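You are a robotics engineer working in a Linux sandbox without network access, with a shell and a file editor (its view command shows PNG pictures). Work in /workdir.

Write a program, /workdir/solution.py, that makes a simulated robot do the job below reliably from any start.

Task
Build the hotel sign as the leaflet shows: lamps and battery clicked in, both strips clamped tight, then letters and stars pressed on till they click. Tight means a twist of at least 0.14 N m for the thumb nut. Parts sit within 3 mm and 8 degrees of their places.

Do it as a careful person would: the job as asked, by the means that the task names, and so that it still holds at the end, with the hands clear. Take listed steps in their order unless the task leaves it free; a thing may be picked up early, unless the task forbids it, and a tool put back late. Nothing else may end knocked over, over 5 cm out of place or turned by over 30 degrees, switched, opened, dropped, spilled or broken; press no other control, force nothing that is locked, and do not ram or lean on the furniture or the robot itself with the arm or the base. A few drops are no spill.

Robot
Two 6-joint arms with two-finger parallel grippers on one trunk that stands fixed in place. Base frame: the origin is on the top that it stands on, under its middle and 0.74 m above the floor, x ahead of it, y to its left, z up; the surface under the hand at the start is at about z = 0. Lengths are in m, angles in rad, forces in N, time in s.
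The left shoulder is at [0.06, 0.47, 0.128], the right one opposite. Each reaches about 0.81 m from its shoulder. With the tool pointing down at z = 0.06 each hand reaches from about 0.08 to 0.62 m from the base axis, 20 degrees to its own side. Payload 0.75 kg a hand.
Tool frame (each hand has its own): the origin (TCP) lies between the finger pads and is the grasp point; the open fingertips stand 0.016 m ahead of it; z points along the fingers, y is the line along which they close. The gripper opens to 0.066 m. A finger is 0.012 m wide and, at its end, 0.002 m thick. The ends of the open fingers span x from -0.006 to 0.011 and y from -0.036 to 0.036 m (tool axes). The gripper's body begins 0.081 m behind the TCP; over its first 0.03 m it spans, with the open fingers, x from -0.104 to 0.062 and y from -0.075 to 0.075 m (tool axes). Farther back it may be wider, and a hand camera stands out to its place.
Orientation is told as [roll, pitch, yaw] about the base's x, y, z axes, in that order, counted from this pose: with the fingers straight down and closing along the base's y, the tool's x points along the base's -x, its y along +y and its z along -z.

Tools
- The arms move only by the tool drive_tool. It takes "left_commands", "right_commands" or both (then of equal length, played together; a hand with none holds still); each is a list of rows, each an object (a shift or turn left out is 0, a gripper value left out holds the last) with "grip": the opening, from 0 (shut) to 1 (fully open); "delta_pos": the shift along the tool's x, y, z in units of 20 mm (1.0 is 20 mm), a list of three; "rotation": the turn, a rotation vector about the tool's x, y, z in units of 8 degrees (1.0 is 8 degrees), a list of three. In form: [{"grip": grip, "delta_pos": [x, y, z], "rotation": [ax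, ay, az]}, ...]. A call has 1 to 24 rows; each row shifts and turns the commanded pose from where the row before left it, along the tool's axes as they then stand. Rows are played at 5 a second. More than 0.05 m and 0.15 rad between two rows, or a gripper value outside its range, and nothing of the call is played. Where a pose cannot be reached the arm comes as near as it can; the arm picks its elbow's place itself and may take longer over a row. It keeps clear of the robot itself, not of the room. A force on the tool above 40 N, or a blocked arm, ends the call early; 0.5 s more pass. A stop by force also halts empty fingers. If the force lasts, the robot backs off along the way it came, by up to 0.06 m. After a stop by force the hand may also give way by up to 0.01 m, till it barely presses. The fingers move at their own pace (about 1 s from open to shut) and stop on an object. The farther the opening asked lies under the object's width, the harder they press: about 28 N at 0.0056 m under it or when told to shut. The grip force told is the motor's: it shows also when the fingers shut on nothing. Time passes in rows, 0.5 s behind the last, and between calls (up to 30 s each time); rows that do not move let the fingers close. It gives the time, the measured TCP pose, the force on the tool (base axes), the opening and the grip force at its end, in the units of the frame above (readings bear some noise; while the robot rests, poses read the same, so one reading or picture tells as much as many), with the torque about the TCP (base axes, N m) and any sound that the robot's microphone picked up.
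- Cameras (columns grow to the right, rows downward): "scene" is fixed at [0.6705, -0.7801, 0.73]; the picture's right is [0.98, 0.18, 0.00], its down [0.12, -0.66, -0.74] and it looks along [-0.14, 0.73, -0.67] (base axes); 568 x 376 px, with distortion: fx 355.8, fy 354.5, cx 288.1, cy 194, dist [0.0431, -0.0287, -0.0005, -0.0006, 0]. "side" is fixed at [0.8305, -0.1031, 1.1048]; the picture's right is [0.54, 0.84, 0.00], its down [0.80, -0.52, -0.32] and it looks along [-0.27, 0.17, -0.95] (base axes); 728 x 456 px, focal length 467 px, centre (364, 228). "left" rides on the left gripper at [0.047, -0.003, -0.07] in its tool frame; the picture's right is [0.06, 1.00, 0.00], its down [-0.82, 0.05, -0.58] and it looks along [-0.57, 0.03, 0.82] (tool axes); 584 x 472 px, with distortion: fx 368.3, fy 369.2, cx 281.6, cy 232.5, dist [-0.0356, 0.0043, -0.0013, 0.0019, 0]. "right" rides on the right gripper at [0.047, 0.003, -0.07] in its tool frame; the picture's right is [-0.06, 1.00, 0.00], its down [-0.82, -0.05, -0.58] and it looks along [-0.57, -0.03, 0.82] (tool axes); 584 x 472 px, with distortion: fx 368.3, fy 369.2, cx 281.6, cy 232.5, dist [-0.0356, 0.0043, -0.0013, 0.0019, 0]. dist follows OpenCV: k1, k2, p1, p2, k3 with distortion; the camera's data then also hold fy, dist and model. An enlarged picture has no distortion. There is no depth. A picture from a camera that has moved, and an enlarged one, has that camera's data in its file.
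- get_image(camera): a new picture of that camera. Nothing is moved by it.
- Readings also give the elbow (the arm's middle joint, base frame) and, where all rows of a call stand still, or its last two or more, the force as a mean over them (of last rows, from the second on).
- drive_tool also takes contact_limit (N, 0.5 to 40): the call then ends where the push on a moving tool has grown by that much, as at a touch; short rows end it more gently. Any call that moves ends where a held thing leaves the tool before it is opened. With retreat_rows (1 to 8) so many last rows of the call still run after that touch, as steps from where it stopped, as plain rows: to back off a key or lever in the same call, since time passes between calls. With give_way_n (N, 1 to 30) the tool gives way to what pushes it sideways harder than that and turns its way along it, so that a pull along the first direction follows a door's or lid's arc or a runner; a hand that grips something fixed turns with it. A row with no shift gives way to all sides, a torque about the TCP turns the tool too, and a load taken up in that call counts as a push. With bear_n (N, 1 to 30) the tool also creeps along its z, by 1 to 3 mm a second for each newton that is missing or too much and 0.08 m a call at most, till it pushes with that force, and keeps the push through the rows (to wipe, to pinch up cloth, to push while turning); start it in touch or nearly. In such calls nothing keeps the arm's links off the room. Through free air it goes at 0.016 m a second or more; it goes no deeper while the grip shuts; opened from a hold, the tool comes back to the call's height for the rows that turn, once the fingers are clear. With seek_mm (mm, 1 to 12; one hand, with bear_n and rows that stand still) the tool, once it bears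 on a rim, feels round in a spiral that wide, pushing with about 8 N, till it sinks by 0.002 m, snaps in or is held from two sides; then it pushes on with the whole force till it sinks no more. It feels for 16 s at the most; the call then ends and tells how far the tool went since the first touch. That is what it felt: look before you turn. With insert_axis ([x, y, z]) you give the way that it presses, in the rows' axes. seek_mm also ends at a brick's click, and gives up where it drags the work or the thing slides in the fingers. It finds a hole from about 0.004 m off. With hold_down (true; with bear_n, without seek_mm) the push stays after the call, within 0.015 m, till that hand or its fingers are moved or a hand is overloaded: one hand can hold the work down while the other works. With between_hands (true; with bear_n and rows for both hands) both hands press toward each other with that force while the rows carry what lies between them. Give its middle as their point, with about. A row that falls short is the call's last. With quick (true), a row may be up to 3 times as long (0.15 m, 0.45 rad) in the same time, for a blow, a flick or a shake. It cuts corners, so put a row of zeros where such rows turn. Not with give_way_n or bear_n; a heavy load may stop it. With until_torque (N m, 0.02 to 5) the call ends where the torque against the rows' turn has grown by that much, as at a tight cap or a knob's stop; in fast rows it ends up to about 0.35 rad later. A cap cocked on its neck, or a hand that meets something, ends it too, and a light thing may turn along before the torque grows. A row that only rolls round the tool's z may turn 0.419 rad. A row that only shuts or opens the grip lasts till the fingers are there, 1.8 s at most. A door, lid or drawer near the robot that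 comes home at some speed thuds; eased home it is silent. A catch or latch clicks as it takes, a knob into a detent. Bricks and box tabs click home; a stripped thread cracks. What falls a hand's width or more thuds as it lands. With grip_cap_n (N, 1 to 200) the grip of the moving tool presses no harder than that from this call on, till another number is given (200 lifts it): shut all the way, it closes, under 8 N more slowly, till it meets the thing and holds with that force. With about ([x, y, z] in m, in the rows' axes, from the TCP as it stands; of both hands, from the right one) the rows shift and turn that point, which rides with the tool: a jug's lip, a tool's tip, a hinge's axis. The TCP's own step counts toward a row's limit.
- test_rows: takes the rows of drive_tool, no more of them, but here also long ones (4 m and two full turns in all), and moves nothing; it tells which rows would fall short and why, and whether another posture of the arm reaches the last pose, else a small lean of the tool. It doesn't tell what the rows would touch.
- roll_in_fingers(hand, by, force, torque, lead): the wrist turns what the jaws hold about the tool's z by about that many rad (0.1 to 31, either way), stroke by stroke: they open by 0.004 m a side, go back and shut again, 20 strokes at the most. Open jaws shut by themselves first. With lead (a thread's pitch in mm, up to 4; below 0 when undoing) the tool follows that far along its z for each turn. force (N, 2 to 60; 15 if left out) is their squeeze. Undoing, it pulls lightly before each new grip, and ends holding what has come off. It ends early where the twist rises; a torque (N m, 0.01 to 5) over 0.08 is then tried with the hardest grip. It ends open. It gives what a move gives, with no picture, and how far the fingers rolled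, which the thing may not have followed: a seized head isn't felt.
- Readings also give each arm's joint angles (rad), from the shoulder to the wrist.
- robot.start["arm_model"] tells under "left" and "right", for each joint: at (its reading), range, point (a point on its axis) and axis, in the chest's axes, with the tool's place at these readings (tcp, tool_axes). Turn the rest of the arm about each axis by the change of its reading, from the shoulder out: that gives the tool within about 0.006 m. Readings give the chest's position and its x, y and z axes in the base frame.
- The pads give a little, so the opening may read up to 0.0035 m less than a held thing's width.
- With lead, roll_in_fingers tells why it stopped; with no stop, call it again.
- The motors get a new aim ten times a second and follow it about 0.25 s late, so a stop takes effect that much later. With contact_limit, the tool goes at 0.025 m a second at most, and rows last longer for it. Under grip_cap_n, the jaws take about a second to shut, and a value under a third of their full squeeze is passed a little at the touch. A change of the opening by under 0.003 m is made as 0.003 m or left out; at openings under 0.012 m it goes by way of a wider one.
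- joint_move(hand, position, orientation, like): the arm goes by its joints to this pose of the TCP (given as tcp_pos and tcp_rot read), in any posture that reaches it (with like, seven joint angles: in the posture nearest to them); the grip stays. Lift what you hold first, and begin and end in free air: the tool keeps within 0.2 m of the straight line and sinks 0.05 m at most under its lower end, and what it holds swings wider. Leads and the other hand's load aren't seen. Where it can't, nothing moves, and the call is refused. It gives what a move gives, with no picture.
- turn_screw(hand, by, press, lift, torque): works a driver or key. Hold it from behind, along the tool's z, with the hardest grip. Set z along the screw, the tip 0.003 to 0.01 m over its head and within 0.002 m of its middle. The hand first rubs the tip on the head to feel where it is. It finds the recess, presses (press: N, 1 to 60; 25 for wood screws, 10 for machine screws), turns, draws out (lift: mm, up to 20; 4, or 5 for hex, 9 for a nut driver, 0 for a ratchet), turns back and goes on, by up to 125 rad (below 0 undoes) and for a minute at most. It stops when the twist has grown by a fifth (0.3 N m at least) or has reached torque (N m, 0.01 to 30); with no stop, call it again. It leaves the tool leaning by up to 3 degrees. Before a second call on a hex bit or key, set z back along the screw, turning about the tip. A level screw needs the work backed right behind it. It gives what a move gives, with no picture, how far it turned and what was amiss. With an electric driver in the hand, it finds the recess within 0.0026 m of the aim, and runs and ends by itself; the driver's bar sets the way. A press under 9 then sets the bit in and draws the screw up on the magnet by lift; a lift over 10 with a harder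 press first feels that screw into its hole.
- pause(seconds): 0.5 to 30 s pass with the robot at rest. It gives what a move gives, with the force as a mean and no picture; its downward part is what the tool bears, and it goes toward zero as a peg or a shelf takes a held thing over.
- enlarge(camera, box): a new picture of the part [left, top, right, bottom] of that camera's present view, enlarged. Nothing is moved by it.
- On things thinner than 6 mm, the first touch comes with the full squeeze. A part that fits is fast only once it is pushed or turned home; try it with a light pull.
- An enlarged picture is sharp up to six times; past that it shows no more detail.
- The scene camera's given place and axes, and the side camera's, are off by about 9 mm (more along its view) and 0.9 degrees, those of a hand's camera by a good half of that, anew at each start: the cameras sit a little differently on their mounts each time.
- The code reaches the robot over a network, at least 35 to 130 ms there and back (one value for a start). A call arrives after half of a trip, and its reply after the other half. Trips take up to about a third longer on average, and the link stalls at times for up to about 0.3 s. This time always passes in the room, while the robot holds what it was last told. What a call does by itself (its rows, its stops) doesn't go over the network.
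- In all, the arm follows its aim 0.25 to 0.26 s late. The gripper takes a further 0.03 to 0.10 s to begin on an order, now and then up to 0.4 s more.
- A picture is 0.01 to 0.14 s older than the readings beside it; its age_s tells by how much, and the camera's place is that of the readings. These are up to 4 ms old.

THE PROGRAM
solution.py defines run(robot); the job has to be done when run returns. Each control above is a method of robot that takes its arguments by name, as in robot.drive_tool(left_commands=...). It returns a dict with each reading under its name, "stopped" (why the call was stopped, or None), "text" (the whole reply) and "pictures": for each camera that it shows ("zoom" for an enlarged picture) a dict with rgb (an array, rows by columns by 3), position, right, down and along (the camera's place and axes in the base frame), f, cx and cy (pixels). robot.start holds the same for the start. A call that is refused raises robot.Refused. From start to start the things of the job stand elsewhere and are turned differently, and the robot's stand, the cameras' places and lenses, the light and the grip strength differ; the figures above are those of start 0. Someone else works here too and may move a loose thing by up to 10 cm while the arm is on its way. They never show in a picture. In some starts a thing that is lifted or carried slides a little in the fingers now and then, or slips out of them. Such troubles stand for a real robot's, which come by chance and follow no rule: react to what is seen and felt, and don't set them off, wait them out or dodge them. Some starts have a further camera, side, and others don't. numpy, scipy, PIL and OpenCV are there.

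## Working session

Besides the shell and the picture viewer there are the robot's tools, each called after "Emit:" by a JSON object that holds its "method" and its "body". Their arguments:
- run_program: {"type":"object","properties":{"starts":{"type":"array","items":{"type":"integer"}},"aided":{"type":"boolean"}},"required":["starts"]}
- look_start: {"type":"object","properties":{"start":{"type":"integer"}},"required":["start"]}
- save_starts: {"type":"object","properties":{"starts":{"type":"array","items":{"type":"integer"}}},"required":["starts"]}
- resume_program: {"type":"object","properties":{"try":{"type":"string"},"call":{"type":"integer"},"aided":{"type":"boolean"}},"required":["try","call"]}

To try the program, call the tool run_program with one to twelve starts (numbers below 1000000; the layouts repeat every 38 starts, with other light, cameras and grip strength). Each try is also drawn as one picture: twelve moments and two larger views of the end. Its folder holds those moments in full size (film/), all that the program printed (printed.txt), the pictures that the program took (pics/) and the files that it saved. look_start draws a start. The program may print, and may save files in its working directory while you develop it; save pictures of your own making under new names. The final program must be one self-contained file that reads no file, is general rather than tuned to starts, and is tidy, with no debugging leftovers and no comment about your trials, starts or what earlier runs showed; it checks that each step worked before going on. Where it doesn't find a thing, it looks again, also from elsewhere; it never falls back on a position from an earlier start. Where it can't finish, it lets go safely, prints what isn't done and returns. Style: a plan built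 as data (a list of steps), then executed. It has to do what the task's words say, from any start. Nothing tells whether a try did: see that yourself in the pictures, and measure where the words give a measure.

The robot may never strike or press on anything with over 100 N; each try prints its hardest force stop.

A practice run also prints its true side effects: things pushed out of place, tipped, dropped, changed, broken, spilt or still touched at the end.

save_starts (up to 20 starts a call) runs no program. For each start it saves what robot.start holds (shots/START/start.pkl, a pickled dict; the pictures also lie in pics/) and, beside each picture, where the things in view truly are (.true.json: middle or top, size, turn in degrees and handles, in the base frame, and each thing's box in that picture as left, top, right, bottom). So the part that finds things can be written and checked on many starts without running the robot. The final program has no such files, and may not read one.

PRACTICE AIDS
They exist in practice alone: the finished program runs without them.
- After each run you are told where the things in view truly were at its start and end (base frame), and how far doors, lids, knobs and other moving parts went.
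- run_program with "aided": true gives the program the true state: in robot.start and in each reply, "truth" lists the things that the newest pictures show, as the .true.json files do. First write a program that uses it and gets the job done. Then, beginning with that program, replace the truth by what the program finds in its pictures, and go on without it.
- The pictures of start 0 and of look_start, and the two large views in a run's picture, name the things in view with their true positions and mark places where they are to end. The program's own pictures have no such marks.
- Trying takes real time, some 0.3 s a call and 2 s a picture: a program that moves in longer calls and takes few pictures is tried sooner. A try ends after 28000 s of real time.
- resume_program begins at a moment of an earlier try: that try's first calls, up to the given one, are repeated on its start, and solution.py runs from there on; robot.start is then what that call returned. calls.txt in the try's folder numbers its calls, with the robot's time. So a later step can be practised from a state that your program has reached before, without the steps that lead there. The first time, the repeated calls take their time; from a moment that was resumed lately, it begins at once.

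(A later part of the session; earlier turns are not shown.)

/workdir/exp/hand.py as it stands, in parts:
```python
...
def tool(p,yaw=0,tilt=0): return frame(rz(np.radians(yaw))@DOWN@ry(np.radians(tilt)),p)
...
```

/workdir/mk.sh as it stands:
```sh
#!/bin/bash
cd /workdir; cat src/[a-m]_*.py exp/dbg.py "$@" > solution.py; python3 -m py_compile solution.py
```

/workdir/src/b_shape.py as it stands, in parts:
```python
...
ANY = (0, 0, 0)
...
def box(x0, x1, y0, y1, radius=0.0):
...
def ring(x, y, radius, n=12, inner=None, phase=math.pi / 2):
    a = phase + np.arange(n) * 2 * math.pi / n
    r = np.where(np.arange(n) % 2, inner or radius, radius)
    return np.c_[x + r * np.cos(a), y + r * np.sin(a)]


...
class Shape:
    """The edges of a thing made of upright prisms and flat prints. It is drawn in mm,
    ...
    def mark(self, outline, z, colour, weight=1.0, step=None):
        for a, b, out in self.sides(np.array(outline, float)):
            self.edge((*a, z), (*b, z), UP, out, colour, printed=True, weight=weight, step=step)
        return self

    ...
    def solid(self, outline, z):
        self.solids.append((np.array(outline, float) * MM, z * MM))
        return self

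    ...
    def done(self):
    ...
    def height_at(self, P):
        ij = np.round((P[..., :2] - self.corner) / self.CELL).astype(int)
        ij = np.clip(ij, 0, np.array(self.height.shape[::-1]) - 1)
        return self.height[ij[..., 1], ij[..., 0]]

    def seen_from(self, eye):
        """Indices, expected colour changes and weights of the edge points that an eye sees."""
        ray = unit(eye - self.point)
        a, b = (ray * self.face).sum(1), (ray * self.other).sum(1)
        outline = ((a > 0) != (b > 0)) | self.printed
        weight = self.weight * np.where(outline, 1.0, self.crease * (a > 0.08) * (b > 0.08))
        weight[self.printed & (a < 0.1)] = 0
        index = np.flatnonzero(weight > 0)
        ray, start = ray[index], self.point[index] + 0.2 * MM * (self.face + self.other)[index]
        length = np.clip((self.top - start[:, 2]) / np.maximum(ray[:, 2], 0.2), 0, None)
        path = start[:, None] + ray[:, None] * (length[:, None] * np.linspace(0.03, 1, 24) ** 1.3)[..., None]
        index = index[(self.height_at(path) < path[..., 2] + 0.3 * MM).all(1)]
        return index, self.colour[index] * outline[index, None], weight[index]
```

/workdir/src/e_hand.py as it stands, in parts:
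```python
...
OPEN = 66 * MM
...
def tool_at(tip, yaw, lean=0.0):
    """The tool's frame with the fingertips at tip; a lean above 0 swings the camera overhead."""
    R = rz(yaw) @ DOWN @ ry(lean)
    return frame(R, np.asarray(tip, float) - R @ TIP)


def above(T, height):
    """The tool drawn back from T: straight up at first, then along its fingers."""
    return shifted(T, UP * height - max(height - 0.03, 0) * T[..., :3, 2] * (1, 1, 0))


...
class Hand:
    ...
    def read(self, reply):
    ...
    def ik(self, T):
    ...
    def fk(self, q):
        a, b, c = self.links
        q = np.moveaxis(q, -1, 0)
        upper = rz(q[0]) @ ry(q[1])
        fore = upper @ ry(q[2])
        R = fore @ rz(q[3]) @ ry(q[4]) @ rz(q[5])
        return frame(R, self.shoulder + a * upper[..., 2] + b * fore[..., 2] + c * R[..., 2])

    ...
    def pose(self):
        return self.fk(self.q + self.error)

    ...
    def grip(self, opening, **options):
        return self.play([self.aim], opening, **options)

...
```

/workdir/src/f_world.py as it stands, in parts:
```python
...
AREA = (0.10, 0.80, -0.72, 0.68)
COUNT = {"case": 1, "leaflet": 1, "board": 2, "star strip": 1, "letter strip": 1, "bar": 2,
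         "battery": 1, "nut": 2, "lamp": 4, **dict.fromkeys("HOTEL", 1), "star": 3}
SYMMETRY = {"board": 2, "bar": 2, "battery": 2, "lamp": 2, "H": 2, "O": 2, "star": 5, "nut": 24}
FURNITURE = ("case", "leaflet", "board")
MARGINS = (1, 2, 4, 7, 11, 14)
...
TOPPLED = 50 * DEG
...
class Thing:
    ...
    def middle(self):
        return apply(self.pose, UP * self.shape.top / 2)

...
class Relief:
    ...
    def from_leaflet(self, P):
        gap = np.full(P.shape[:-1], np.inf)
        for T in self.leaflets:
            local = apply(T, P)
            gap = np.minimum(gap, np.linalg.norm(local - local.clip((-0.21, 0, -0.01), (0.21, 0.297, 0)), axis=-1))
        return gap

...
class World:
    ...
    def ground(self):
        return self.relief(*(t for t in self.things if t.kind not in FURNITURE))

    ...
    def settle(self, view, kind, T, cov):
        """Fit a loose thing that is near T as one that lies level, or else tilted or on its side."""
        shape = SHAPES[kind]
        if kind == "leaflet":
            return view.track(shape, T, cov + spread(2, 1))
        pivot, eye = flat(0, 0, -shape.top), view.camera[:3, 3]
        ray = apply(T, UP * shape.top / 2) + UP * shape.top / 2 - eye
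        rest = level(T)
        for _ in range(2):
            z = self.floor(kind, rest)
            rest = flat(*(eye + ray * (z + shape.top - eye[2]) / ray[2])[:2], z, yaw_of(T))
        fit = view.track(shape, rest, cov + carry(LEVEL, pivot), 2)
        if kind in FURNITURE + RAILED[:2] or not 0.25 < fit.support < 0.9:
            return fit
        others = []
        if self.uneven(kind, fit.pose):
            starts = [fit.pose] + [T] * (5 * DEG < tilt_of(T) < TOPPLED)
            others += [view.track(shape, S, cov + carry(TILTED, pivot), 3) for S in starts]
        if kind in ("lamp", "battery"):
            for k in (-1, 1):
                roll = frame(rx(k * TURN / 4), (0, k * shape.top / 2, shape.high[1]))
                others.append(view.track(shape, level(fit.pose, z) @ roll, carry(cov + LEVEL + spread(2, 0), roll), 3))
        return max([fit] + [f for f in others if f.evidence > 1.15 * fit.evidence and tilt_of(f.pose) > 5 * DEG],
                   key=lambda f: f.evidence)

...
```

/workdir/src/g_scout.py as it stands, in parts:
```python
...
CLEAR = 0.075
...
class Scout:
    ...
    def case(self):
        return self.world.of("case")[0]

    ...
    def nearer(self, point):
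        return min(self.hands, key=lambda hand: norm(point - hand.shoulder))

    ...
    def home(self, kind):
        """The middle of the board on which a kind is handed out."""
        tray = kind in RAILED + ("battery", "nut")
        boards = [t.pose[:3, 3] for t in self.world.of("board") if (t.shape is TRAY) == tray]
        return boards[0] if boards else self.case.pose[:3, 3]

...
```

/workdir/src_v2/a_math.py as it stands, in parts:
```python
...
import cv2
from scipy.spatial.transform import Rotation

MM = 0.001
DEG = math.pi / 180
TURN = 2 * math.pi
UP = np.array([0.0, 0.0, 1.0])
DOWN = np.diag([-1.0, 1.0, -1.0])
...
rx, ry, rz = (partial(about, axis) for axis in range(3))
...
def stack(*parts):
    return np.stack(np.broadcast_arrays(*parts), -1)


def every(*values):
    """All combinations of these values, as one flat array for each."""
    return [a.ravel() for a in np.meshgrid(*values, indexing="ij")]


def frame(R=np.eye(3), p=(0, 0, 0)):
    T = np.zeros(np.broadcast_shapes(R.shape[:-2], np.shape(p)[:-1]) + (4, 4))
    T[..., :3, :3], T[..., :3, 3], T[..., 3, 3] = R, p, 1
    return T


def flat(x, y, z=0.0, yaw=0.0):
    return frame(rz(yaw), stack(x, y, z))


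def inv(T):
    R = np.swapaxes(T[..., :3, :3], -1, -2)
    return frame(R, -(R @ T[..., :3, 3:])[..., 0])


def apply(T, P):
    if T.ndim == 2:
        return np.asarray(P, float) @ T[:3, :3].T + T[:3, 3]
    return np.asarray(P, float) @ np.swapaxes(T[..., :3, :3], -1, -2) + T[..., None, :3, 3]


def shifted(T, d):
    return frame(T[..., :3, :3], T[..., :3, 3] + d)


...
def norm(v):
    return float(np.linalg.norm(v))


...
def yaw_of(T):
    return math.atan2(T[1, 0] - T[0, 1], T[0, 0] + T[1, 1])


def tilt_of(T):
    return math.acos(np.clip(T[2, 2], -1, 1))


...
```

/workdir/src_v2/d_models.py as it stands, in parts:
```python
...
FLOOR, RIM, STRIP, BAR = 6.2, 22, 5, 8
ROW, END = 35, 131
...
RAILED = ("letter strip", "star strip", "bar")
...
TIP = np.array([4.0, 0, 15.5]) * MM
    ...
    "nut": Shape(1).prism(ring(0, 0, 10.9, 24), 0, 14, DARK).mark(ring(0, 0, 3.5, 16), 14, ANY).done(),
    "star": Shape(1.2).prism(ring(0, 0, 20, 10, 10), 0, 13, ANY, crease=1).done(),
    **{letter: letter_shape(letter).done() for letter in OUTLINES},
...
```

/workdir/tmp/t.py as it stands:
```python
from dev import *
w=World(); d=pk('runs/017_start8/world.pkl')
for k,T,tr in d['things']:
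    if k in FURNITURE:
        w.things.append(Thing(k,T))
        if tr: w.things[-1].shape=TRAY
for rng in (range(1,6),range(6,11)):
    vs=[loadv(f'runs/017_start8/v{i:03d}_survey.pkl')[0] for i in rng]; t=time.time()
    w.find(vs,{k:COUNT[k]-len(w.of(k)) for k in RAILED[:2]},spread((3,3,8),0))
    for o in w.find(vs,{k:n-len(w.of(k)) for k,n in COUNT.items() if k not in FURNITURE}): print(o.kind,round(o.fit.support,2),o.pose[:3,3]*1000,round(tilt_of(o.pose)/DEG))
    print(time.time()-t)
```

View /workdir/tmp/m.png

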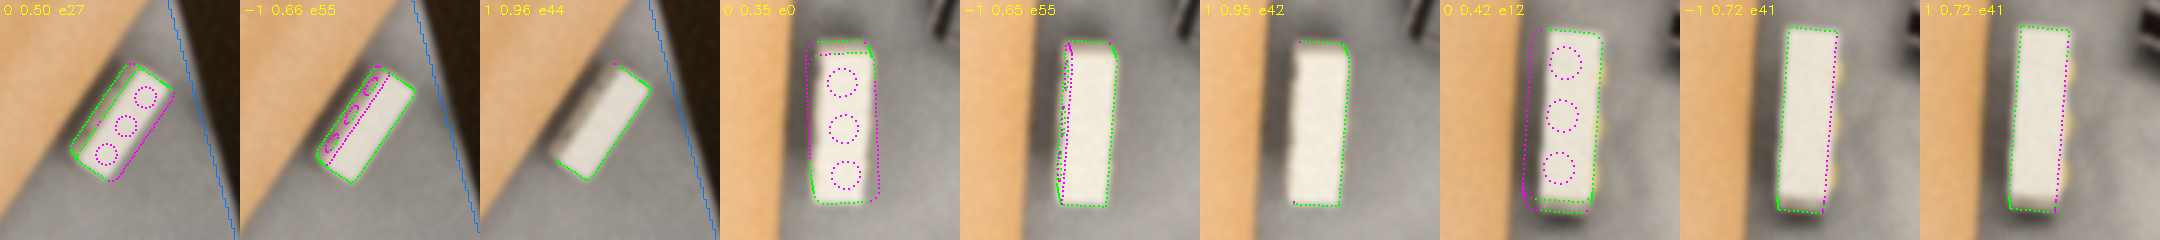

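```bash
cd /workdir && python3 - <<'E'
def sub(f,a,b,n=1):
    s=open(f).read(); assert s.count(a)>=1,(f,a); open(f,'w').write(s.replace(a,b,n))
sub('src/b_shape.py',"index = index[(self.height_at(path) < path[..., 2] + 0.3 * MM).all(1)]","index = index[(self.height_at(path) < path[..., 2] + 0.3 * MM).all(1) | (ray[:, 2] < 0)]")
sub('src/f_world.py',"                   key=lambda f: f.evidence)","                   key=lambda f: (f is not fit, f.support + 0.04 * f.pose[:3, 2] @ T[:3, 2]))")
sub('src/d_models.py','ring(0, 0, 20, 10, 10), 0, 13, ANY','ring(0, 0, 19, 10, 9.5), 0, 12, ANY')
E
cat > src/h_plan.py <<'E'


# ---------------------------------------------------------------- choosing grips and ways

def either_height(*grips):
    return [(x, y, z, way, width, dislike + extra) for x, y, way, width, dislike in grips
            for z, extra in ((4, 0), (7, 0.3))]


# Where the fingertips go (mm), the direction in which they close (degrees), the width, the dislike.
STRIP_GRIPS = [(0, 0, 0, 90, 50, 0)]
GRIPS = {
    "case": [(x, 0, 12, 90, 26, abs(x) / 200) for x in range(-100, 101, 25)]
    + [(x, y, 13, 90, 4, 0.6 + abs(x) / 200) for x in range(-90, 91, 45) for y in (-59, 59)]
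    + [(x, y, 13, 0, 21, 1) for x in (-131.5, 131.5) for y in (-ROW, ROW)],
    "lamp": either_height((0, 0, 90, 18, 0), (0, 0, 0, 42, 0.2)),
    "battery": either_height((0, 0, 90, 28, 0), (0, 0, 0, 56, 0.3)),
    "letter strip": STRIP_GRIPS,
    "star strip": STRIP_GRIPS,
    "bar": [(0, 0, 1, 0, 20, 0)],
    "nut": [(0, 0, 4, way, 22, 0) for way in range(0, 180, 30)],
    "H": either_height((0, 0, 0, 34, 0), (-12, 0, 90, 40, 2), (12, 0, 90, 40, 2)),
    "O": either_height((0, 0, 0, 34, 0), (0, 0, 90, 40, 0.1)),
    "T": either_height((0, 0, 90, 40, 0), (0, 0, 0, 10, 0.2)),
    "E": either_height((-10, 0, 90, 40, 0), (-2.5, 0, 0, 29, 0.6)),
    "L": either_height((-11, 0, 90, 40, 0), (-12, 2, 0, 10, 0.2)),
    "star": [(3 * math.cos(way * DEG), 3 * math.sin(way * DEG), 4, way, 32, 0) for way in range(90, 450, 72)],
}
RELAY = 1.5
SPIN = np.arange(-2.8, 2.81, 0.2)


def holds_of(grips, most=50):
    """Frames of the tool on a thing, with the width and the dislike of each."""
    x, y, z, way, width, dislike = np.array(grips, float).T
    k, flip, lean = every(np.arange(len(x)), (-90, 90), np.arange(-most, most + 1, 7.5 if most == 45 else 10) * DEG)
    T = tool_at(stack(x[k], y[k], z[k] + 4 * np.abs(np.sin(lean))) * MM, (way[k] + flip) * DEG, lean)
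    return shifted(T, T[:, :3, 2] * (3.5 * MM, 3.5 * MM, 0)), width[k] * MM, dislike[k]


def firmness(kind, holds):
    """How little these holds are liked for setting a thing in; infinite where they aren't a proper grip."""
    x, y, z, way, _, dislike = np.array(GRIPS[kind], float).T
    pad = apply(holds, [TIP - UP * 3.5 * MM])[:, 0] / MM
    closing = np.c_[np.cos(way * DEG), np.sin(way * DEG), 0 * way]
    if kind == "nut":
        square, aside = np.abs(holds[:, 2:3, 1]) < 0.1, np.linalg.norm(pad[:, :2], axis=1, keepdims=True) + 0 * x
    else:
        square = np.abs(holds[:, :3, 1] @ closing.T) > math.cos(7 * DEG)
        aside = np.abs((pad[:, :1] - x) * closing[:, 1] - (pad[:, 1:2] - y) * closing[:, 0])
    higher = pad[:, 2:] - 3.5 - z
    return np.where(square & (aside < 5.5) & (-3 < higher) & (higher < 2.8), dislike, np.inf).min(1)


def turns_of(kind):
    fold = SYMMETRY.get(kind, 1)
    return flat(0, 0, 0, np.arange(fold) * TURN / fold)


def longest_run(good):
    edges = np.flatnonzero(np.diff(np.r_[0, good, 0])).reshape(-1, 2)
    return slice(*max(edges, key=np.ptp, default=(0, 0)))


class Planner(Scout):
    """Weighs grips, places to put a thing down on its way, and places for the case."""

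    def reach(self, hand, T, opening, relief):
        """How awkward it is to come down to these poses of the tool."""
        lean = np.arccos(np.clip(-T[..., 2, 2], -1, 1)) / (30 * DEG)
        cost = relief.cost(hand, T, opening) + lean ** 2 * np.where(T[..., 2, 0] < 0, 0.7, 0.35)
        cost += 2 * np.abs(T[..., 2, 1])
        reached = np.isfinite(cost)
        cost[reached] += 0.3 * relief.cost(hand, above(T[reached], CLEAR), OPEN)
        return cost

    def effort(self, hand, P):
        """A rough measure of the same, from the place alone."""
        far = np.linalg.norm(P[..., :2] - hand.shoulder[:2], axis=-1)
        gap = self.world.ground().from_leaflet(P * (1, 1, 0) + UP * 0.1)
        return (np.maximum(far - 0.52, 0) / 0.08) ** 2 + 25 * np.maximum(0.13 - gap, 0)

    def picks(self, hand, thing):
        """Poses of the tool for taking a thing, with their openings, widths and costs."""
        toppled = tilt_of(thing.pose) > TOPPLED
        holds, width, dislike = holds_of(GRIPS[thing.kind], 70 if toppled else 45)
        ways = [(thing.pose, 15 * MM, 0), (thing.pose, 7 * MM, 0.5)]
        if not toppled and thing.kind not in RAILED:
            upright = flat(*thing.middle[:2], thing.pose[2, 3], yaw_of(thing.pose))
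            ways += [(upright @ flat(0, 0, 0, twist * 15 * DEG), 22 * MM, 0.6 + abs(twist)) for twist in range(-2, 3)]
        T = np.concatenate([pose @ holds for pose, _, _ in ways])
        opening = np.concatenate([np.minimum(width + extra, OPEN) for _, extra, _ in ways])
        cost = np.concatenate([0.3 * dislike + extra for _, _, extra in ways])
        cost += self.reach(hand, T, opening, self.world.relief(thing))
        good = np.isfinite(cost)
        return T[good], opening[good], np.tile(width, len(ways))[good], cost[good]

    def seating(self, hand, kind, holds, width, seat, relief):
        """Costs of setting a thing in with these holds, for each way round that it fits."""
        cost = np.tile(firmness(kind, holds), (len(turns_of(kind)), 1))
        firm = np.isfinite(cost[0])
        cost[:, firm] += 2 * self.reach(hand, seat @ turns_of(kind)[:, None] @ holds[firm], width[firm] + 4 * MM, relief)
        return cost

    def spots(self, radius, *without):
        """Level places within the working area that have this much room round them."""
        relief = self.world.relief(*without)
        height = relief.maps[0]
        even = cv2.morphologyEx(height, cv2.MORPH_GRADIENT, np.ones((3, 3))) < 1.5 * MM
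        room = cv2.distanceTransform((even & (height < 9 * MM)).astype(np.uint8), cv2.DIST_L2, 3) * MM
        P = stack(*every(np.arange(0.30, 0.62, 0.0125), np.arange(-0.42, 0.43, 0.0125)), 0)
        j, i = np.round((P[:, :2] - relief.corner) / MM).astype(int).T
        P[:, 2] = height[i, j]
        good = (room[i, j] > radius + 6 * MM) & (relief.from_leaflet(P) > radius + 0.02)
        return P[good], 20 * np.maximum(radius + 0.03 - room[i, j][good], 0)

    def rests(self, giver, thing, seat):
        """Poses in which a hand may put a thing down, and what it costs to go on from each to the seat."""
        kind, relief, chosen = thing.kind, self.world.relief(thing), []
        places, tight = self.spots(norm(thing.shape.high), thing)
        for taker in self.hands:
            for k in np.argsort(self.effort(giver, places) + self.effort(taker, places) + tight):
                if len(chosen) < (7 if taker is self.left else 12) and all(norm(places[k] - c) > 0.03 for c in chosen):
                    chosen.append(places[k])
        k, yaw = every(np.arange(len(chosen)), np.arange(18) * 20 * DEG)
        poses = flat(*np.reshape(chosen, (-1, 3))[k].T, yaw)
        holds, width, _ = holds_of(GRIPS[kind], 45)
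        cost = np.full(len(poses), np.inf if seat is not None else 0.0)
        for hand in self.hands if seat is not None else ():
            last = self.seating(hand, kind, holds, width, seat, relief).min(0)
            best = [i for i in np.argsort(last)[:16] if np.isfinite(last[i])]
            take = self.reach(hand, poses[:, None] @ holds[best], np.minimum(width[best] + 15 * MM, OPEN), relief)
            cost = np.minimum(cost, (take + last[best]).min(1, initial=np.inf))
        poses, cost = poses[np.isfinite(cost)], cost[np.isfinite(cost)] + RELAY
        if tilt_of(thing.pose) > TOPPLED:
            rocked = frame(rx(np.array([-25, 25]) * DEG), UP * thing.shape.high[1] * math.sin(25 * DEG))
            poses, cost = (poses[:, None] @ rocked).reshape(-1, 4, 4), np.repeat(cost, 2)
        return poses, cost

    def onward(self, hand, thing, holds, width, before, seat):
        """The best way on with one of these holds: its cost, the hold's index, the pose to bring the
        thing to, and the turn in its seat, which is None if that pose is only a rest."""
        relief, best = self.world.relief(thing), (np.inf, None, None, None)
        if seat is not None and len(holds):
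            cost = before + self.seating(hand, thing.kind, holds, width, seat, relief)
            turn, k = np.unravel_index(cost.argmin(), cost.shape)
            best = cost.min(), k, seat @ turns_of(thing.kind)[turn], turns_of(thing.kind)[turn]
        if len(holds) and best[0] > before.min() + RELAY + 0.5:
            poses, after = self.rests(hand, thing, seat)
            some = np.argsort(before)[:30]
            cost = self.reach(hand, poses[:, None] @ holds[some], np.minimum(width[some] + 10 * MM, OPEN), relief)
            cost += before[some] + after[:, None]
            if cost.min(initial=np.inf) < best[0]:
                rest, k = np.unravel_index(cost.argmin(), cost.shape)
                best = cost.min(), some[k], poses[rest], None
        return best

    def route(self, thing, seat, hands):
        """The best start for bringing a thing to its seat: hand, pose of the tool and opening."""
        best = np.inf, None
        for hand in hands:
            T, opening, width, cost = self.picks(hand, thing)
            cost += 0.15 * np.abs(hand.ik(T) - hand.q).max(1, initial=0) * (len(hands) == 1)
            if cost.min(initial=np.inf) < best[0]:
                total, k, _, _ = self.onward(hand, thing, inv(thing.pose) @ T, width, cost, seat)
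                if total < best[0]:
                    best = total, (hand, T[k], opening[k])
        return best[1]

    def spindle(self, hand, seat, relief):
        """Joint angles that turn the upright tool about a nut, as far as it is free to, and their cost."""
        q = np.tile(hand.ik(frame(DOWN, seat[:3, 3] + UP * (TIP[2] + 4 * MM))), (len(SPIN), 1))
        q[:, 5] = SPIN
        cost = relief.cost(hand, hand.fk(q), 34 * MM)
        run = longest_run(np.isfinite(cost))
        if run.stop - run.start < 8 or norm(hand.fk(q[0])[:2, 3] - seat[:2, 3]) > MM:
            return q[:0], np.inf
        return q[run], 2 * cost[run].mean() + 2 * (1 - len(cost[run]) / len(SPIN))

    # the case

    def slides(self):
        """A grid of poses round the case's, whether it has room at each, and the cost of sliding it there."""
        relief, here = self.world.relief(self.case), self.case.pose
        steps, turns = np.arange(-22, 23) * 0.0125, np.arange(-24, 25) * 7.5 * DEG
        poses = flat(*np.meshgrid(here[0, 3] + steps, here[1, 3] + steps, indexing="ij"), 0, 0)[:, :, None]
        poses = poses @ flat(0, 0, 0, yaw_of(here) + turns)
        outline = Shape(14).mark(box(-142, 142, -61, 61), 15, ANY).solid(box(0, 1, 0, 1), 0).done().point
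        toll = np.zeros(poses.shape[:3])
        for k in range(len(turns)):
            P = apply(poses[:, :, k], outline)
            gap = relief.from_leaflet(P).min(-1)
            hits = [(relief.height(P, margin) > MM).any(-1) | (gap < 0.012 + MARGINS[margin] * MM) for margin in (1, 3, 5)]
            outside = (P[..., 0].min(-1) < 0.26) | (poses[:, :, k, 0, 3] > 0.62) | (np.abs(P[..., 1]).max(-1) > 0.4)
            toll[:, :, k] = 40 * hits[0] + 6 * (hits[1] | outside) + 0.5 * hits[2]
        way = np.full(toll.shape, 1e4)
        way[22, 22, 24] = 0
        lengths = np.linalg.norm(np.indices((3, 3, 3)) - 1, axis=0)
        for _ in range(70):
            way = np.minimum(way, ndimage.grey_erosion(way, structure=-lengths, mode="nearest") + toll)
        return poses, toll < 1, way

    def case_path(self, jobs):
        """Poses through which to slide the case so that these parts are easier to set in; none if it is well placed."""
        world, (poses, free, way) = self.world, self.slides()
        relief, sparse = world.relief(self.case), np.zeros_like(free)
        sparse[::2, :, ::2] = sparse[1::2, ::2, 1::2] = True
        cells = np.vstack([(22, 22, 24), np.argwhere(free & sparse & (way < 250))])
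        cases, toll = poses[tuple(cells.T)], 0.02 * way[tuple(cells.T)] + 1.0 * (way[tuple(cells.T)] > 0)
        places, tight = self.spots(0.027, self.case)
        tight += self.effort(self.left, places) + self.effort(self.right, places)
        best = np.argsort(tight)[:120]
        covered = (np.abs(apply(inv(cases), places[best])[..., :2]) < (0.18, 0.10)).all(-1)
        relay = RELAY + np.where(covered, 20, tight[best]).min(1, initial=20)

        def total(measure, some):
            cost = toll[some]
            for kind, seat in jobs:
                owner = self.nearer(self.home(kind))
                passing = relay[some] + 6 * (kind in RAILED[:2])
                cost = cost + np.minimum(np.min([measure(hand, kind, cases[some] @ seat) + passing * (hand is not owner)
                                                 for hand in self.hands], 0), 25)
            return cost

        def exact(hand, kind, seats):
            holds, width, _ = holds_of(GRIPS[kind][:1] if kind == "nut" else GRIPS[kind], 30)
            cost = np.array([self.seating(hand, kind, holds, width, seat, relief).min() for seat in seats])
            if kind == "nut":
                cost += [min(self.spindle(other, seat, relief)[1] for other in self.hands) for seat in seats]
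            return cost

        rough = total(lambda hand, kind, seats: self.effort(hand, seats[:, :3, 3]) * (2 if kind == "nut" else 1),
                      np.arange(len(cases)))
        some = [0]
        for k in np.argsort(rough):
            if len(some) < 40 and np.abs(cells[some] - cells[k]).max(1).min() > 1:
                some.append(k)
        cell, path = cells[some[total(exact, np.array(some)).argmin()]], []
        while way[tuple(cell)] > 0:
            path.insert(0, poses[tuple(cell)])
            near = (cell + stack(*every(*[(-1, 0, 1)] * 3))).clip(0, np.array(way.shape) - 1)
            lower = way[tuple(near.T)] < way[tuple(cell)]
            cell = near[np.where(lower, way[tuple(near.T)] + np.linalg.norm(near - cell, axis=1), np.inf).argmin()]
        return path

    def case_grip(self, path):
        """The hand, hold and width that slide the case farthest along a path, and how far that is."""
        strips = [(x, seat[1, 3] / MM, RIM + 0.5, 90, 50, abs(x) / 200)
                  for kind, seat in self.world.built if kind in RAILED[:2] for x in range(-90, 91, 30)]
        holds, width, dislike = holds_of(GRIPS["case"] + strips, 45)
        best = np.inf, None, None, None, 0
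        for hand in self.hands:
            start = dislike + self.reach(hand, self.case.pose @ holds, np.minimum(width + 12 * MM, OPEN), self.world.relief())
            good = np.flatnonzero(np.isfinite(start))
            T = np.array([self.case.pose] + path)[:, None] @ holds[good]
            cost = self.reach(hand, T, width[good] + 12 * MM, self.world.relief(self.case))[1:]
            cost[np.abs(np.diff(hand.ik(T), axis=0)).max(-1) > 1] = np.inf
            count = np.isfinite(np.cumsum(cost, 0)).sum(0)
            for k, n in zip(good, count):
                if n:
                    score = start[k] + cost[:n, good == k].mean() + 8 * (1 - n / len(path)) + 1.0 * (n < len(path))
                    best = min(best, (score, hand, holds[k], width[k], n), key=lambda b: b[0])
        return best[1:]
E
sed -i 's/^from scipy.spatial.transform import Rotation/from scipy import ndimage\nfrom scipy.spatial.transform import Rotation/' src/a_math.py
sed -i 's/"star": 5, "nut": 24}/"star": 5, "nut": 6}/' src/f_world.py; ./mk.sh exp/e11.py; python3 tmp/t.py | tail -5
```

```text
T 0.86 [622.91 354.29   4.4 ] 0
star 0.82 [390.81 273.47   5.21] 0
star 0.82 [464.2  303.43   4.96] 0
star 0.78 [548.73 336.43   4.58] 0
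5.841387748718262
```

Emit:
{"method": "run_program", "body": {"starts": [0,1,2,3,9,12,15,19,22,24,27,31]}}

```text
start 0: the simulator could not run this start; take another

start 1: the simulator could not run this start; take another

start 2: the simulator could not run this start; take another

start 3: the simulator could not run this start; take another

start 9: the program did not end by itself; ended at 24 s after 21 calls; force stops 0; side effects: none; picture: runs/018_start9/film.png
truly, at the start (base frame, m): light box case middle [0.6, -0.011, 0.024], turned 65.0 degrees; letter strip middle [0.53, -0.343, 0.022], turned 180.0 degrees; star strip middle [0.53, -0.425, 0.022], turned 180.0 degrees; clamp bar middle [0.46, -0.279, 0.02], turned 90.0 degrees; clamp bar middle [0.46, -0.227, 0.02], turned 90.0 degrees; lamp module middle [0.439, 0.172, 0.013], turned -90.0 degrees; lamp module middle [0.381, 0.297, 0.013], turned 74.0 degrees; lamp module middle [0.378, 0.388, 0.012], turned -34.0 degrees; lamp module middle [0.477, 0.398, 0.013], turned 42.0 degrees; battery pack middle [0.567, -0.272, 0.014], turned -167.0 degrees; thumb nut middle [0.65, -0.28, 0.013], turned 90.0 degrees; thumb nut middle [0.65, -0.228, 0.013], turned 90.0 degrees; h-shaped letter middle [0.567, 0.295, 0.013], turned 90.0 degrees; o-shaped letter middle [0.567, 0.194, 0.013], turned 134.0 degrees; t-shaped letter middle [0.612, 0.359, 0.013], turned -171.0 degrees; e-shaped letter middle [0.499, 0.202, 0.013], turned 156.0 degrees
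truly, at the end (base frame, m): light box case middle [0.6, -0.011, 0.024], turned 65.0 degrees; letter strip middle [0.53, -0.343, 0.022], turned 180.0 degrees; star strip middle [0.53, -0.425, 0.022], turned 180.0 degrees; clamp bar middle [0.46, -0.279, 0.02], turned 90.0 degrees; clamp bar middle [0.46, -0.227, 0.02], turned 90.0 degrees; lamp module middle [0.439, 0.172, 0.013], turned -90.0 degrees; lamp module middle [0.381, 0.297, 0.013], turned 74.0 degrees; lamp module middle [0.378, 0.388, 0.012], turned -34.0 degrees; lamp module middle [0.477, 0.398, 0.013], turned 42.0 degrees; battery pack middle [0.567, -0.272, 0.014], turned -167.0 degrees; thumb nut middle [0.65, -0.28, 0.013], turned 90.0 degrees; thumb nut middle [0.65, -0.228, 0.013], turned 90.0 degrees; h-shaped letter middle [0.567, 0.295, 0.013], turned 90.0 degrees; o-shaped letter middle [0.567, 0.194, 0.013], turned 134.0 degrees; t-shaped letter middle [0.612, 0.359, 0.013], turned -171.0 degrees; e-shaped letter middle [0.499, 0.202, 0.013], turned 156.0 degrees

start 12: the simulator could not run this start; take another

start 15: the simulator could not run this start; take another

start 19: the program did not end by itself; ended at 57 s after 21 calls; force stops 0; side effects: none; picture: runs/018_start19/film.png
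truly, at the start (base frame, m): light box case middle [0.551, -0.044, 0.024], turned 97.0 degrees; letter strip middle [0.53, -0.343, 0.022], turned 180.0 degrees; star strip middle [0.53, -0.425, 0.022], turned 180.0 degrees; clamp bar middle [0.46, -0.279, 0.02], turned 90.0 degrees; clamp bar middle [0.46, -0.227, 0.02], turned 90.0 degrees; lamp module middle [0.382, 0.19, 0.013], turned 48.0 degrees; lamp module middle [0.403, 0.365, 0.013], turned 35.0 degrees; lamp module middle [0.381, 0.412, 0.013], turned 11.0 degrees; lamp module middle [0.354, 0.294, 0.007], turned -132.0 degrees; battery pack middle [0.566, -0.28, 0.014], turned 157.0 degrees; thumb nut middle [0.675, -0.287, 0.013], turned -153.0 degrees; thumb nut middle [0.666, -0.235, 0.013], turned -20.0 degrees; h-shaped letter middle [0.567, 0.295, 0.013], turned 90.0 degrees; o-shaped letter middle [0.681, 0.169, 0.012], turned 63.0 degrees; t-shaped letter middle [0.604, 0.385, 0.013], turned -173.0 degrees; e-shaped letter middle [0.687, 0.286, 0.012], turned 161.0 degrees
truly, at the end (base frame, m): light box case middle [0.551, -0.044, 0.024], turned 97.0 degrees; letter strip middle [0.53, -0.343, 0.022], turned 180.0 degrees; star strip middle [0.53, -0.425, 0.022], turned 180.0 degrees; clamp bar middle [0.46, -0.279, 0.02], turned 90.0 degrees; clamp bar middle [0.46, -0.227, 0.02], turned 90.0 degrees; lamp module middle [0.382, 0.19, 0.013], turned 48.0 degrees; lamp module middle [0.403, 0.365, 0.013], turned 35.0 degrees; lamp module middle [0.381, 0.412, 0.013], turned 11.0 degrees; lamp module middle [0.354, 0.294, 0.007], turned -132.0 degrees; battery pack middle [0.566, -0.28, 0.014], turned 157.0 degrees; thumb nut middle [0.675, -0.287, 0.013], turned -153.0 degrees; thumb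 nut middle [0.666, -0.235, 0.013], turned -20.0 degrees; h-shaped letter middle [0.567, 0.295, 0.013], turned 90.0 degrees; o-shaped letter middle [0.681, 0.169, 0.012], turned 63.0 degrees; t-shaped letter middle [0.604, 0.385, 0.013], turned -173.0 degrees; e-shaped letter middle [0.687, 0.286, 0.012], turned 161.0 degrees

start 22: the program ran to its end; ended at 85 s after 40 calls; force stops 0; side effects: none; picture: runs/018_start22/film.png
truly, at the start (base frame, m): light box case middle [0.524, -0.137, 0.024], turned 163.0 degrees; letter strip middle [0.53, -0.443, 0.022], turned 180.0 degrees; star strip middle [0.53, -0.525, 0.022], turned 180.0 degrees; clamp bar middle [0.46, -0.379, 0.02], turned 90.0 degrees; clamp bar middle [0.46, -0.327, 0.02], turned 90.0 degrees; lamp module middle [0.43, 0.073, 0.013], turned 16.0 degrees; lamp module middle [0.462, 0.308, 0.013], turned 142.0 degrees; lamp module middle [0.4, 0.311, 0.013], turned -45.0 degrees; lamp module middle [0.44, 0.251, 0.013], turned -50.0 degrees; battery pack middle [0.56, -0.367, 0.014], turned -104.0 degrees; thumb nut middle [0.626, -0.388, 0.013], turned -67.0 degrees; thumb nut middle [0.645, -0.336, 0.013], turned 50.0 degrees; h-shaped letter middle [0.567, 0.195, 0.013], turned 90.0 degrees; o-shaped letter middle [0.687, 0.106, 0.012], turned -46.0 degrees; t-shaped letter middle [0.653, 0.301, 0.013], turned -56.0 degrees; e-shaped letter middle [0.574, 0.076, 0.013], turned -61.0 degrees
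truly, at the end (base frame, m): light box case middle [0.524, -0.137, 0.024], turned 163.0 degrees; letter strip middle [0.53, -0.443, 0.022], turned 180.0 degrees; star strip middle [0.53, -0.525, 0.022], turned 180.0 degrees; clamp bar middle [0.46, -0.379, 0.02], turned 90.0 degrees; clamp bar middle [0.46, -0.327, 0.02], turned 90.0 degrees; lamp module middle [0.43, 0.073, 0.013], turned 16.0 degrees; lamp module middle [0.462, 0.308, 0.013], turned 142.0 degrees; lamp module middle [0.4, 0.311, 0.013], turned -45.0 degrees; lamp module middle [0.44, 0.251, 0.013], turned -50.0 degrees; battery pack middle [0.56, -0.367, 0.014], turned -104.0 degrees; thumb nut middle [0.626, -0.388, 0.013], turned -67.0 degrees; thumb nut middle [0.645, -0.336, 0.013], turned 50.0 degrees; h-shaped letter middle [0.567, 0.195, 0.013], turned 90.0 degrees; o-shaped letter middle [0.687, 0.106, 0.012], turned -46.0 degrees; t-shaped letter middle [0.653, 0.301, 0.013], turned -56.0 degrees; e-shaped letter middle [0.574, 0.076, 0.013], turned -61.0 degrees
{}

start 24: the program did not end by itself; ended at 67 s after 21 calls; force stops 0; side effects: none; picture: runs/018_start24/film.png
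truly, at the start (base frame, m): light box case middle [0.556, -0.152, 0.024], turned 15.0 degrees; letter strip middle [0.53, -0.443, 0.022], turned 180.0 degrees; star strip middle [0.53, -0.525, 0.022], turned 180.0 degrees; clamp bar middle [0.46, -0.379, 0.02], turned 90.0 degrees; clamp bar middle [0.46, -0.327, 0.02], turned 90.0 degrees; lamp module middle [0.377, 0.144, 0.012], turned 73.0 degrees; lamp module middle [0.427, 0.329, 0.01], turned 169.0 degrees; lamp module middle [0.351, 0.314, 0.007], turned -36.0 degrees; lamp module middle [0.51, 0.311, 0.013], turned 120.0 degrees; battery pack middle [0.585, -0.355, 0.014], turned 90.0 degrees; thumb nut middle [0.65, -0.38, 0.013], turned 90.0 degrees; thumb nut middle [0.671, -0.34, 0.013], turned 8.0 degrees; h-shaped letter middle [0.567, 0.195, 0.013], turned 90.0 degrees; o-shaped letter middle [0.65, 0.104, 0.013], turned 150.0 degrees; t-shaped letter middle [0.642, 0.275, 0.013], turned 90.0 degrees; e-shaped letter middle [0.69, 0.327, 0.011], turned 88.0 degrees
truly, at the end (base frame, m): light box case middle [0.556, -0.152, 0.024], turned 15.0 degrees; letter strip middle [0.53, -0.443, 0.022], turned 180.0 degrees; star strip middle [0.53, -0.525, 0.022], turned 180.0 degrees; clamp bar middle [0.46, -0.379, 0.02], turned 90.0 degrees; clamp bar middle [0.46, -0.327, 0.02], turned 90.0 degrees; lamp module middle [0.377, 0.144, 0.012], turned 73.0 degrees; lamp module middle [0.427, 0.329, 0.01], turned 169.0 degrees; lamp module middle [0.351, 0.314, 0.007], turned -36.0 degrees; lamp module middle [0.51, 0.311, 0.013], turned 120.0 degrees; battery pack middle [0.585, -0.355, 0.014], turned 90.0 degrees; thumb nut middle [0.65, -0.38, 0.013], turned 90.0 degrees; thumb nut middle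 [0.671, -0.34, 0.013], turned 8.0 degrees; h-shaped letter middle [0.567, 0.195, 0.013], turned 90.0 degrees; o-shaped letter middle [0.65, 0.104, 0.013], turned 150.0 degrees; t-shaped letter middle [0.642, 0.275, 0.013], turned 90.0 degrees; e-shaped letter middle [0.69, 0.327, 0.011], turned 88.0 degrees

start 27: the program ran to its end; ended at 81 s after 38 calls; force stops 0; side effects: none; picture: runs/018_start27/film.png
truly, at the start (base frame, m): light box case middle [0.548, 0.084, 0.024], turned 175.0 degrees; letter strip middle [0.53, -0.293, 0.022], turned 180.0 degrees; star strip middle [0.53, -0.375, 0.022], turned 180.0 degrees; clamp bar middle [0.429, -0.224, 0.019], turned 88.0 degrees; clamp bar middle [0.46, -0.177, 0.02], turned 90.0 degrees; lamp module middle [0.539, 0.211, 0.011], turned -105.0 degrees; lamp module middle [0.445, 0.359, 0.013], turned 101.0 degrees; lamp module middle [0.392, 0.348, 0.013], turned -31.0 degrees; lamp module middle [0.348, 0.409, 0.007], turned -2.0 degrees; battery pack middle [0.565, -0.172, 0.014], turned 161.0 degrees; thumb nut middle [0.65, -0.23, 0.013], turned 90.0 degrees; thumb nut middle [0.65, -0.178, 0.013], turned 90.0 degrees; h-shaped letter middle [0.603, 0.355, 0.013], turned 38.0 degrees; o-shaped letter middle [0.67, 0.28, 0.013], turned 7.0 degrees; t-shaped letter middle [0.642, 0.425, 0.013], turned 90.0 degrees; e-shaped letter middle [0.538, 0.317, 0.013], turned -8.0 degrees
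truly, at the end (base frame, m): light box case middle [0.548, 0.084, 0.024], turned 175.0 degrees; letter strip middle [0.53, -0.293, 0.022], turned 180.0 degrees; star strip middle [0.53, -0.375, 0.022], turned 180.0 degrees; clamp bar middle [0.429, -0.224, 0.019], turned 88.0 degrees; clamp bar middle [0.46, -0.177, 0.02], turned 90.0 degrees; lamp module middle [0.539, 0.211, 0.011], turned -105.0 degrees; lamp module middle [0.445, 0.359, 0.013], turned 101.0 degrees; lamp module middle [0.392, 0.348, 0.013], turned -31.0 degrees; lamp module middle [0.348, 0.409, 0.007], turned -2.0 degrees; battery pack middle [0.565, -0.172, 0.014], turned 161.0 degrees; thumb nut middle [0.65, -0.23, 0.013], turned 90.0 degrees; thumb nut middle [0.65, -0.178, 0.013], turned 90.0 degrees; h-shaped letter middle [0.603, 0.355, 0.013], turned 38.0 degrees; o-shaped letter middle [0.67, 0.28, 0.013], turned 7.0 degrees; t-shaped letter middle [0.642, 0.425, 0.013], turned 90.0 degrees; e-shaped letter middle [0.538, 0.317, 0.013], turned -8.0 degrees
{}

start 31: the simulator could not run this start; take another
```

```bash
cd /workdir; free -m; nproc; cat /sys/fs/cgroup/memory.max /sys/fs/cgroup/memory.events 2>/dev/null; ls -la --time-style=full-iso runs/018_*/{log,printed}.txt 2>/dev/null | awk '{print $5,$7,$9}'; for s in 9 19 24; do echo "== $s"; tail -c 400 runs/018_start$s/printed.txt; tail -2 runs/018_start$s/log.txt | cut -c1-200; done; ps aux --sort=-rss | head -5 | cut -c1-160; cat >> tmp/t.py <<'E'
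import resource; print('peak MB',resource.getrusage(resource.RUSAGE_SELF).ru_maxrss/1024)
E
python3 tmp/t.py | tail -1
```

```text
               total        used        free      shared  buff/cache   available
Mem:            3984         345        3538          13         321        3639
Swap:              0           0           0
2
0 20:43:06.991541110 runs/018_start0/log.txt
0 20:43:02.055540929 runs/018_start0/printed.txt
2479 20:45:03.319545361 runs/018_start1/log.txt
0 20:42:28.519539703 runs/018_start1/printed.txt
68 20:51:43.075559972 runs/018_start12/log.txt
0 20:43:01.729799712 runs/018_start12/printed.txt
0 20:43:06.347541086 runs/018_start15/log.txt
0 20:43:01.631540914 runs/018_start15/printed.txt
2487 20:52:10.139560961 runs/018_start19/log.txt
0 20:42:44.871540301 runs/018_start19/printed.txt
0 20:43:06.851541104 runs/018_start2/log.txt
0 20:43:01.919540924 runs/018_start2/printed.txt
5485 21:03:04.182361971 runs/018_start22/log.txt
3 21:03:04.188874830 runs/018_start22/printed.txt
2526 20:52:12.807561059 runs/018_start24/log.txt
0 20:42:45.093276564 runs/018_start24/printed.txt
5226 21:03:06.767584960 runs/018_start27/log.txt
3 21:03:06.774308056 runs/018_start27/printed.txt
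2365 20:43:01.863540922 runs/018_start3/log.txt
0 20:42:28.647539708 runs/018_start3/printed.txt
2376 20:43:03.031540965 runs/018_start31/log.txt
0 20:42:28.039539686 runs/018_start31/printed.txt
2495 20:42:59.823540848 runs/018_start9/log.txt
0 20:42:27.714445670 runs/018_start9/printed.txt
== 9
  find 0.6s {'board': 2} board 0.97/0.91 [ 525 -330   -1    0    1]
  find 2.1s {'letter strip': 1, 'star strip': 1} letter strip 0.98/1.00 [ 525 -338   15 -180    1] | star strip 0.94/1.00 [ 526 -420   16 -180    0]
== 19
  find 0.6s {'board': 2} board 0.94/0.79 [ 529 -330    2    0    0]
  find 2.4s {'letter strip': 1, 'star strip': 1} letter strip 0.99/1.00 [ 528 -338   18  180    0] | star strip 0.96/0.98 [ 528 -421   17  180    0]
== 24
  find 0.7s {'board': 2} board 0.97/0.45 [ 528 -431    1    1    1]
  find 2.4s {'letter strip': 1, 'star strip': 1} letter strip 0.97/0.95 [ 528 -441   17 -180    1] | star strip 0.83/0.61 [ 529 -525   11 -180    1]
USER       PID %CPU %MEM    VSZ   RSS TTY      STAT START   TIME COMMAND
root         1  0.3  0.3  65652 13628 ?        S<Ll 17:39   0:47 /process_api --firecracker-init --addr 0.0.0.0:2024 --max-ws-buffer-size 32768 --block-local-co
agent     8708  0.0  0.1   7112  4236 ?        R    21:03   0:00 ps aux --sort=-rss
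agent     8710  0.0  0.0   7696  3344 ?        S    21:03   0:00 cut -c1-160
peak MB 1293.5625
```

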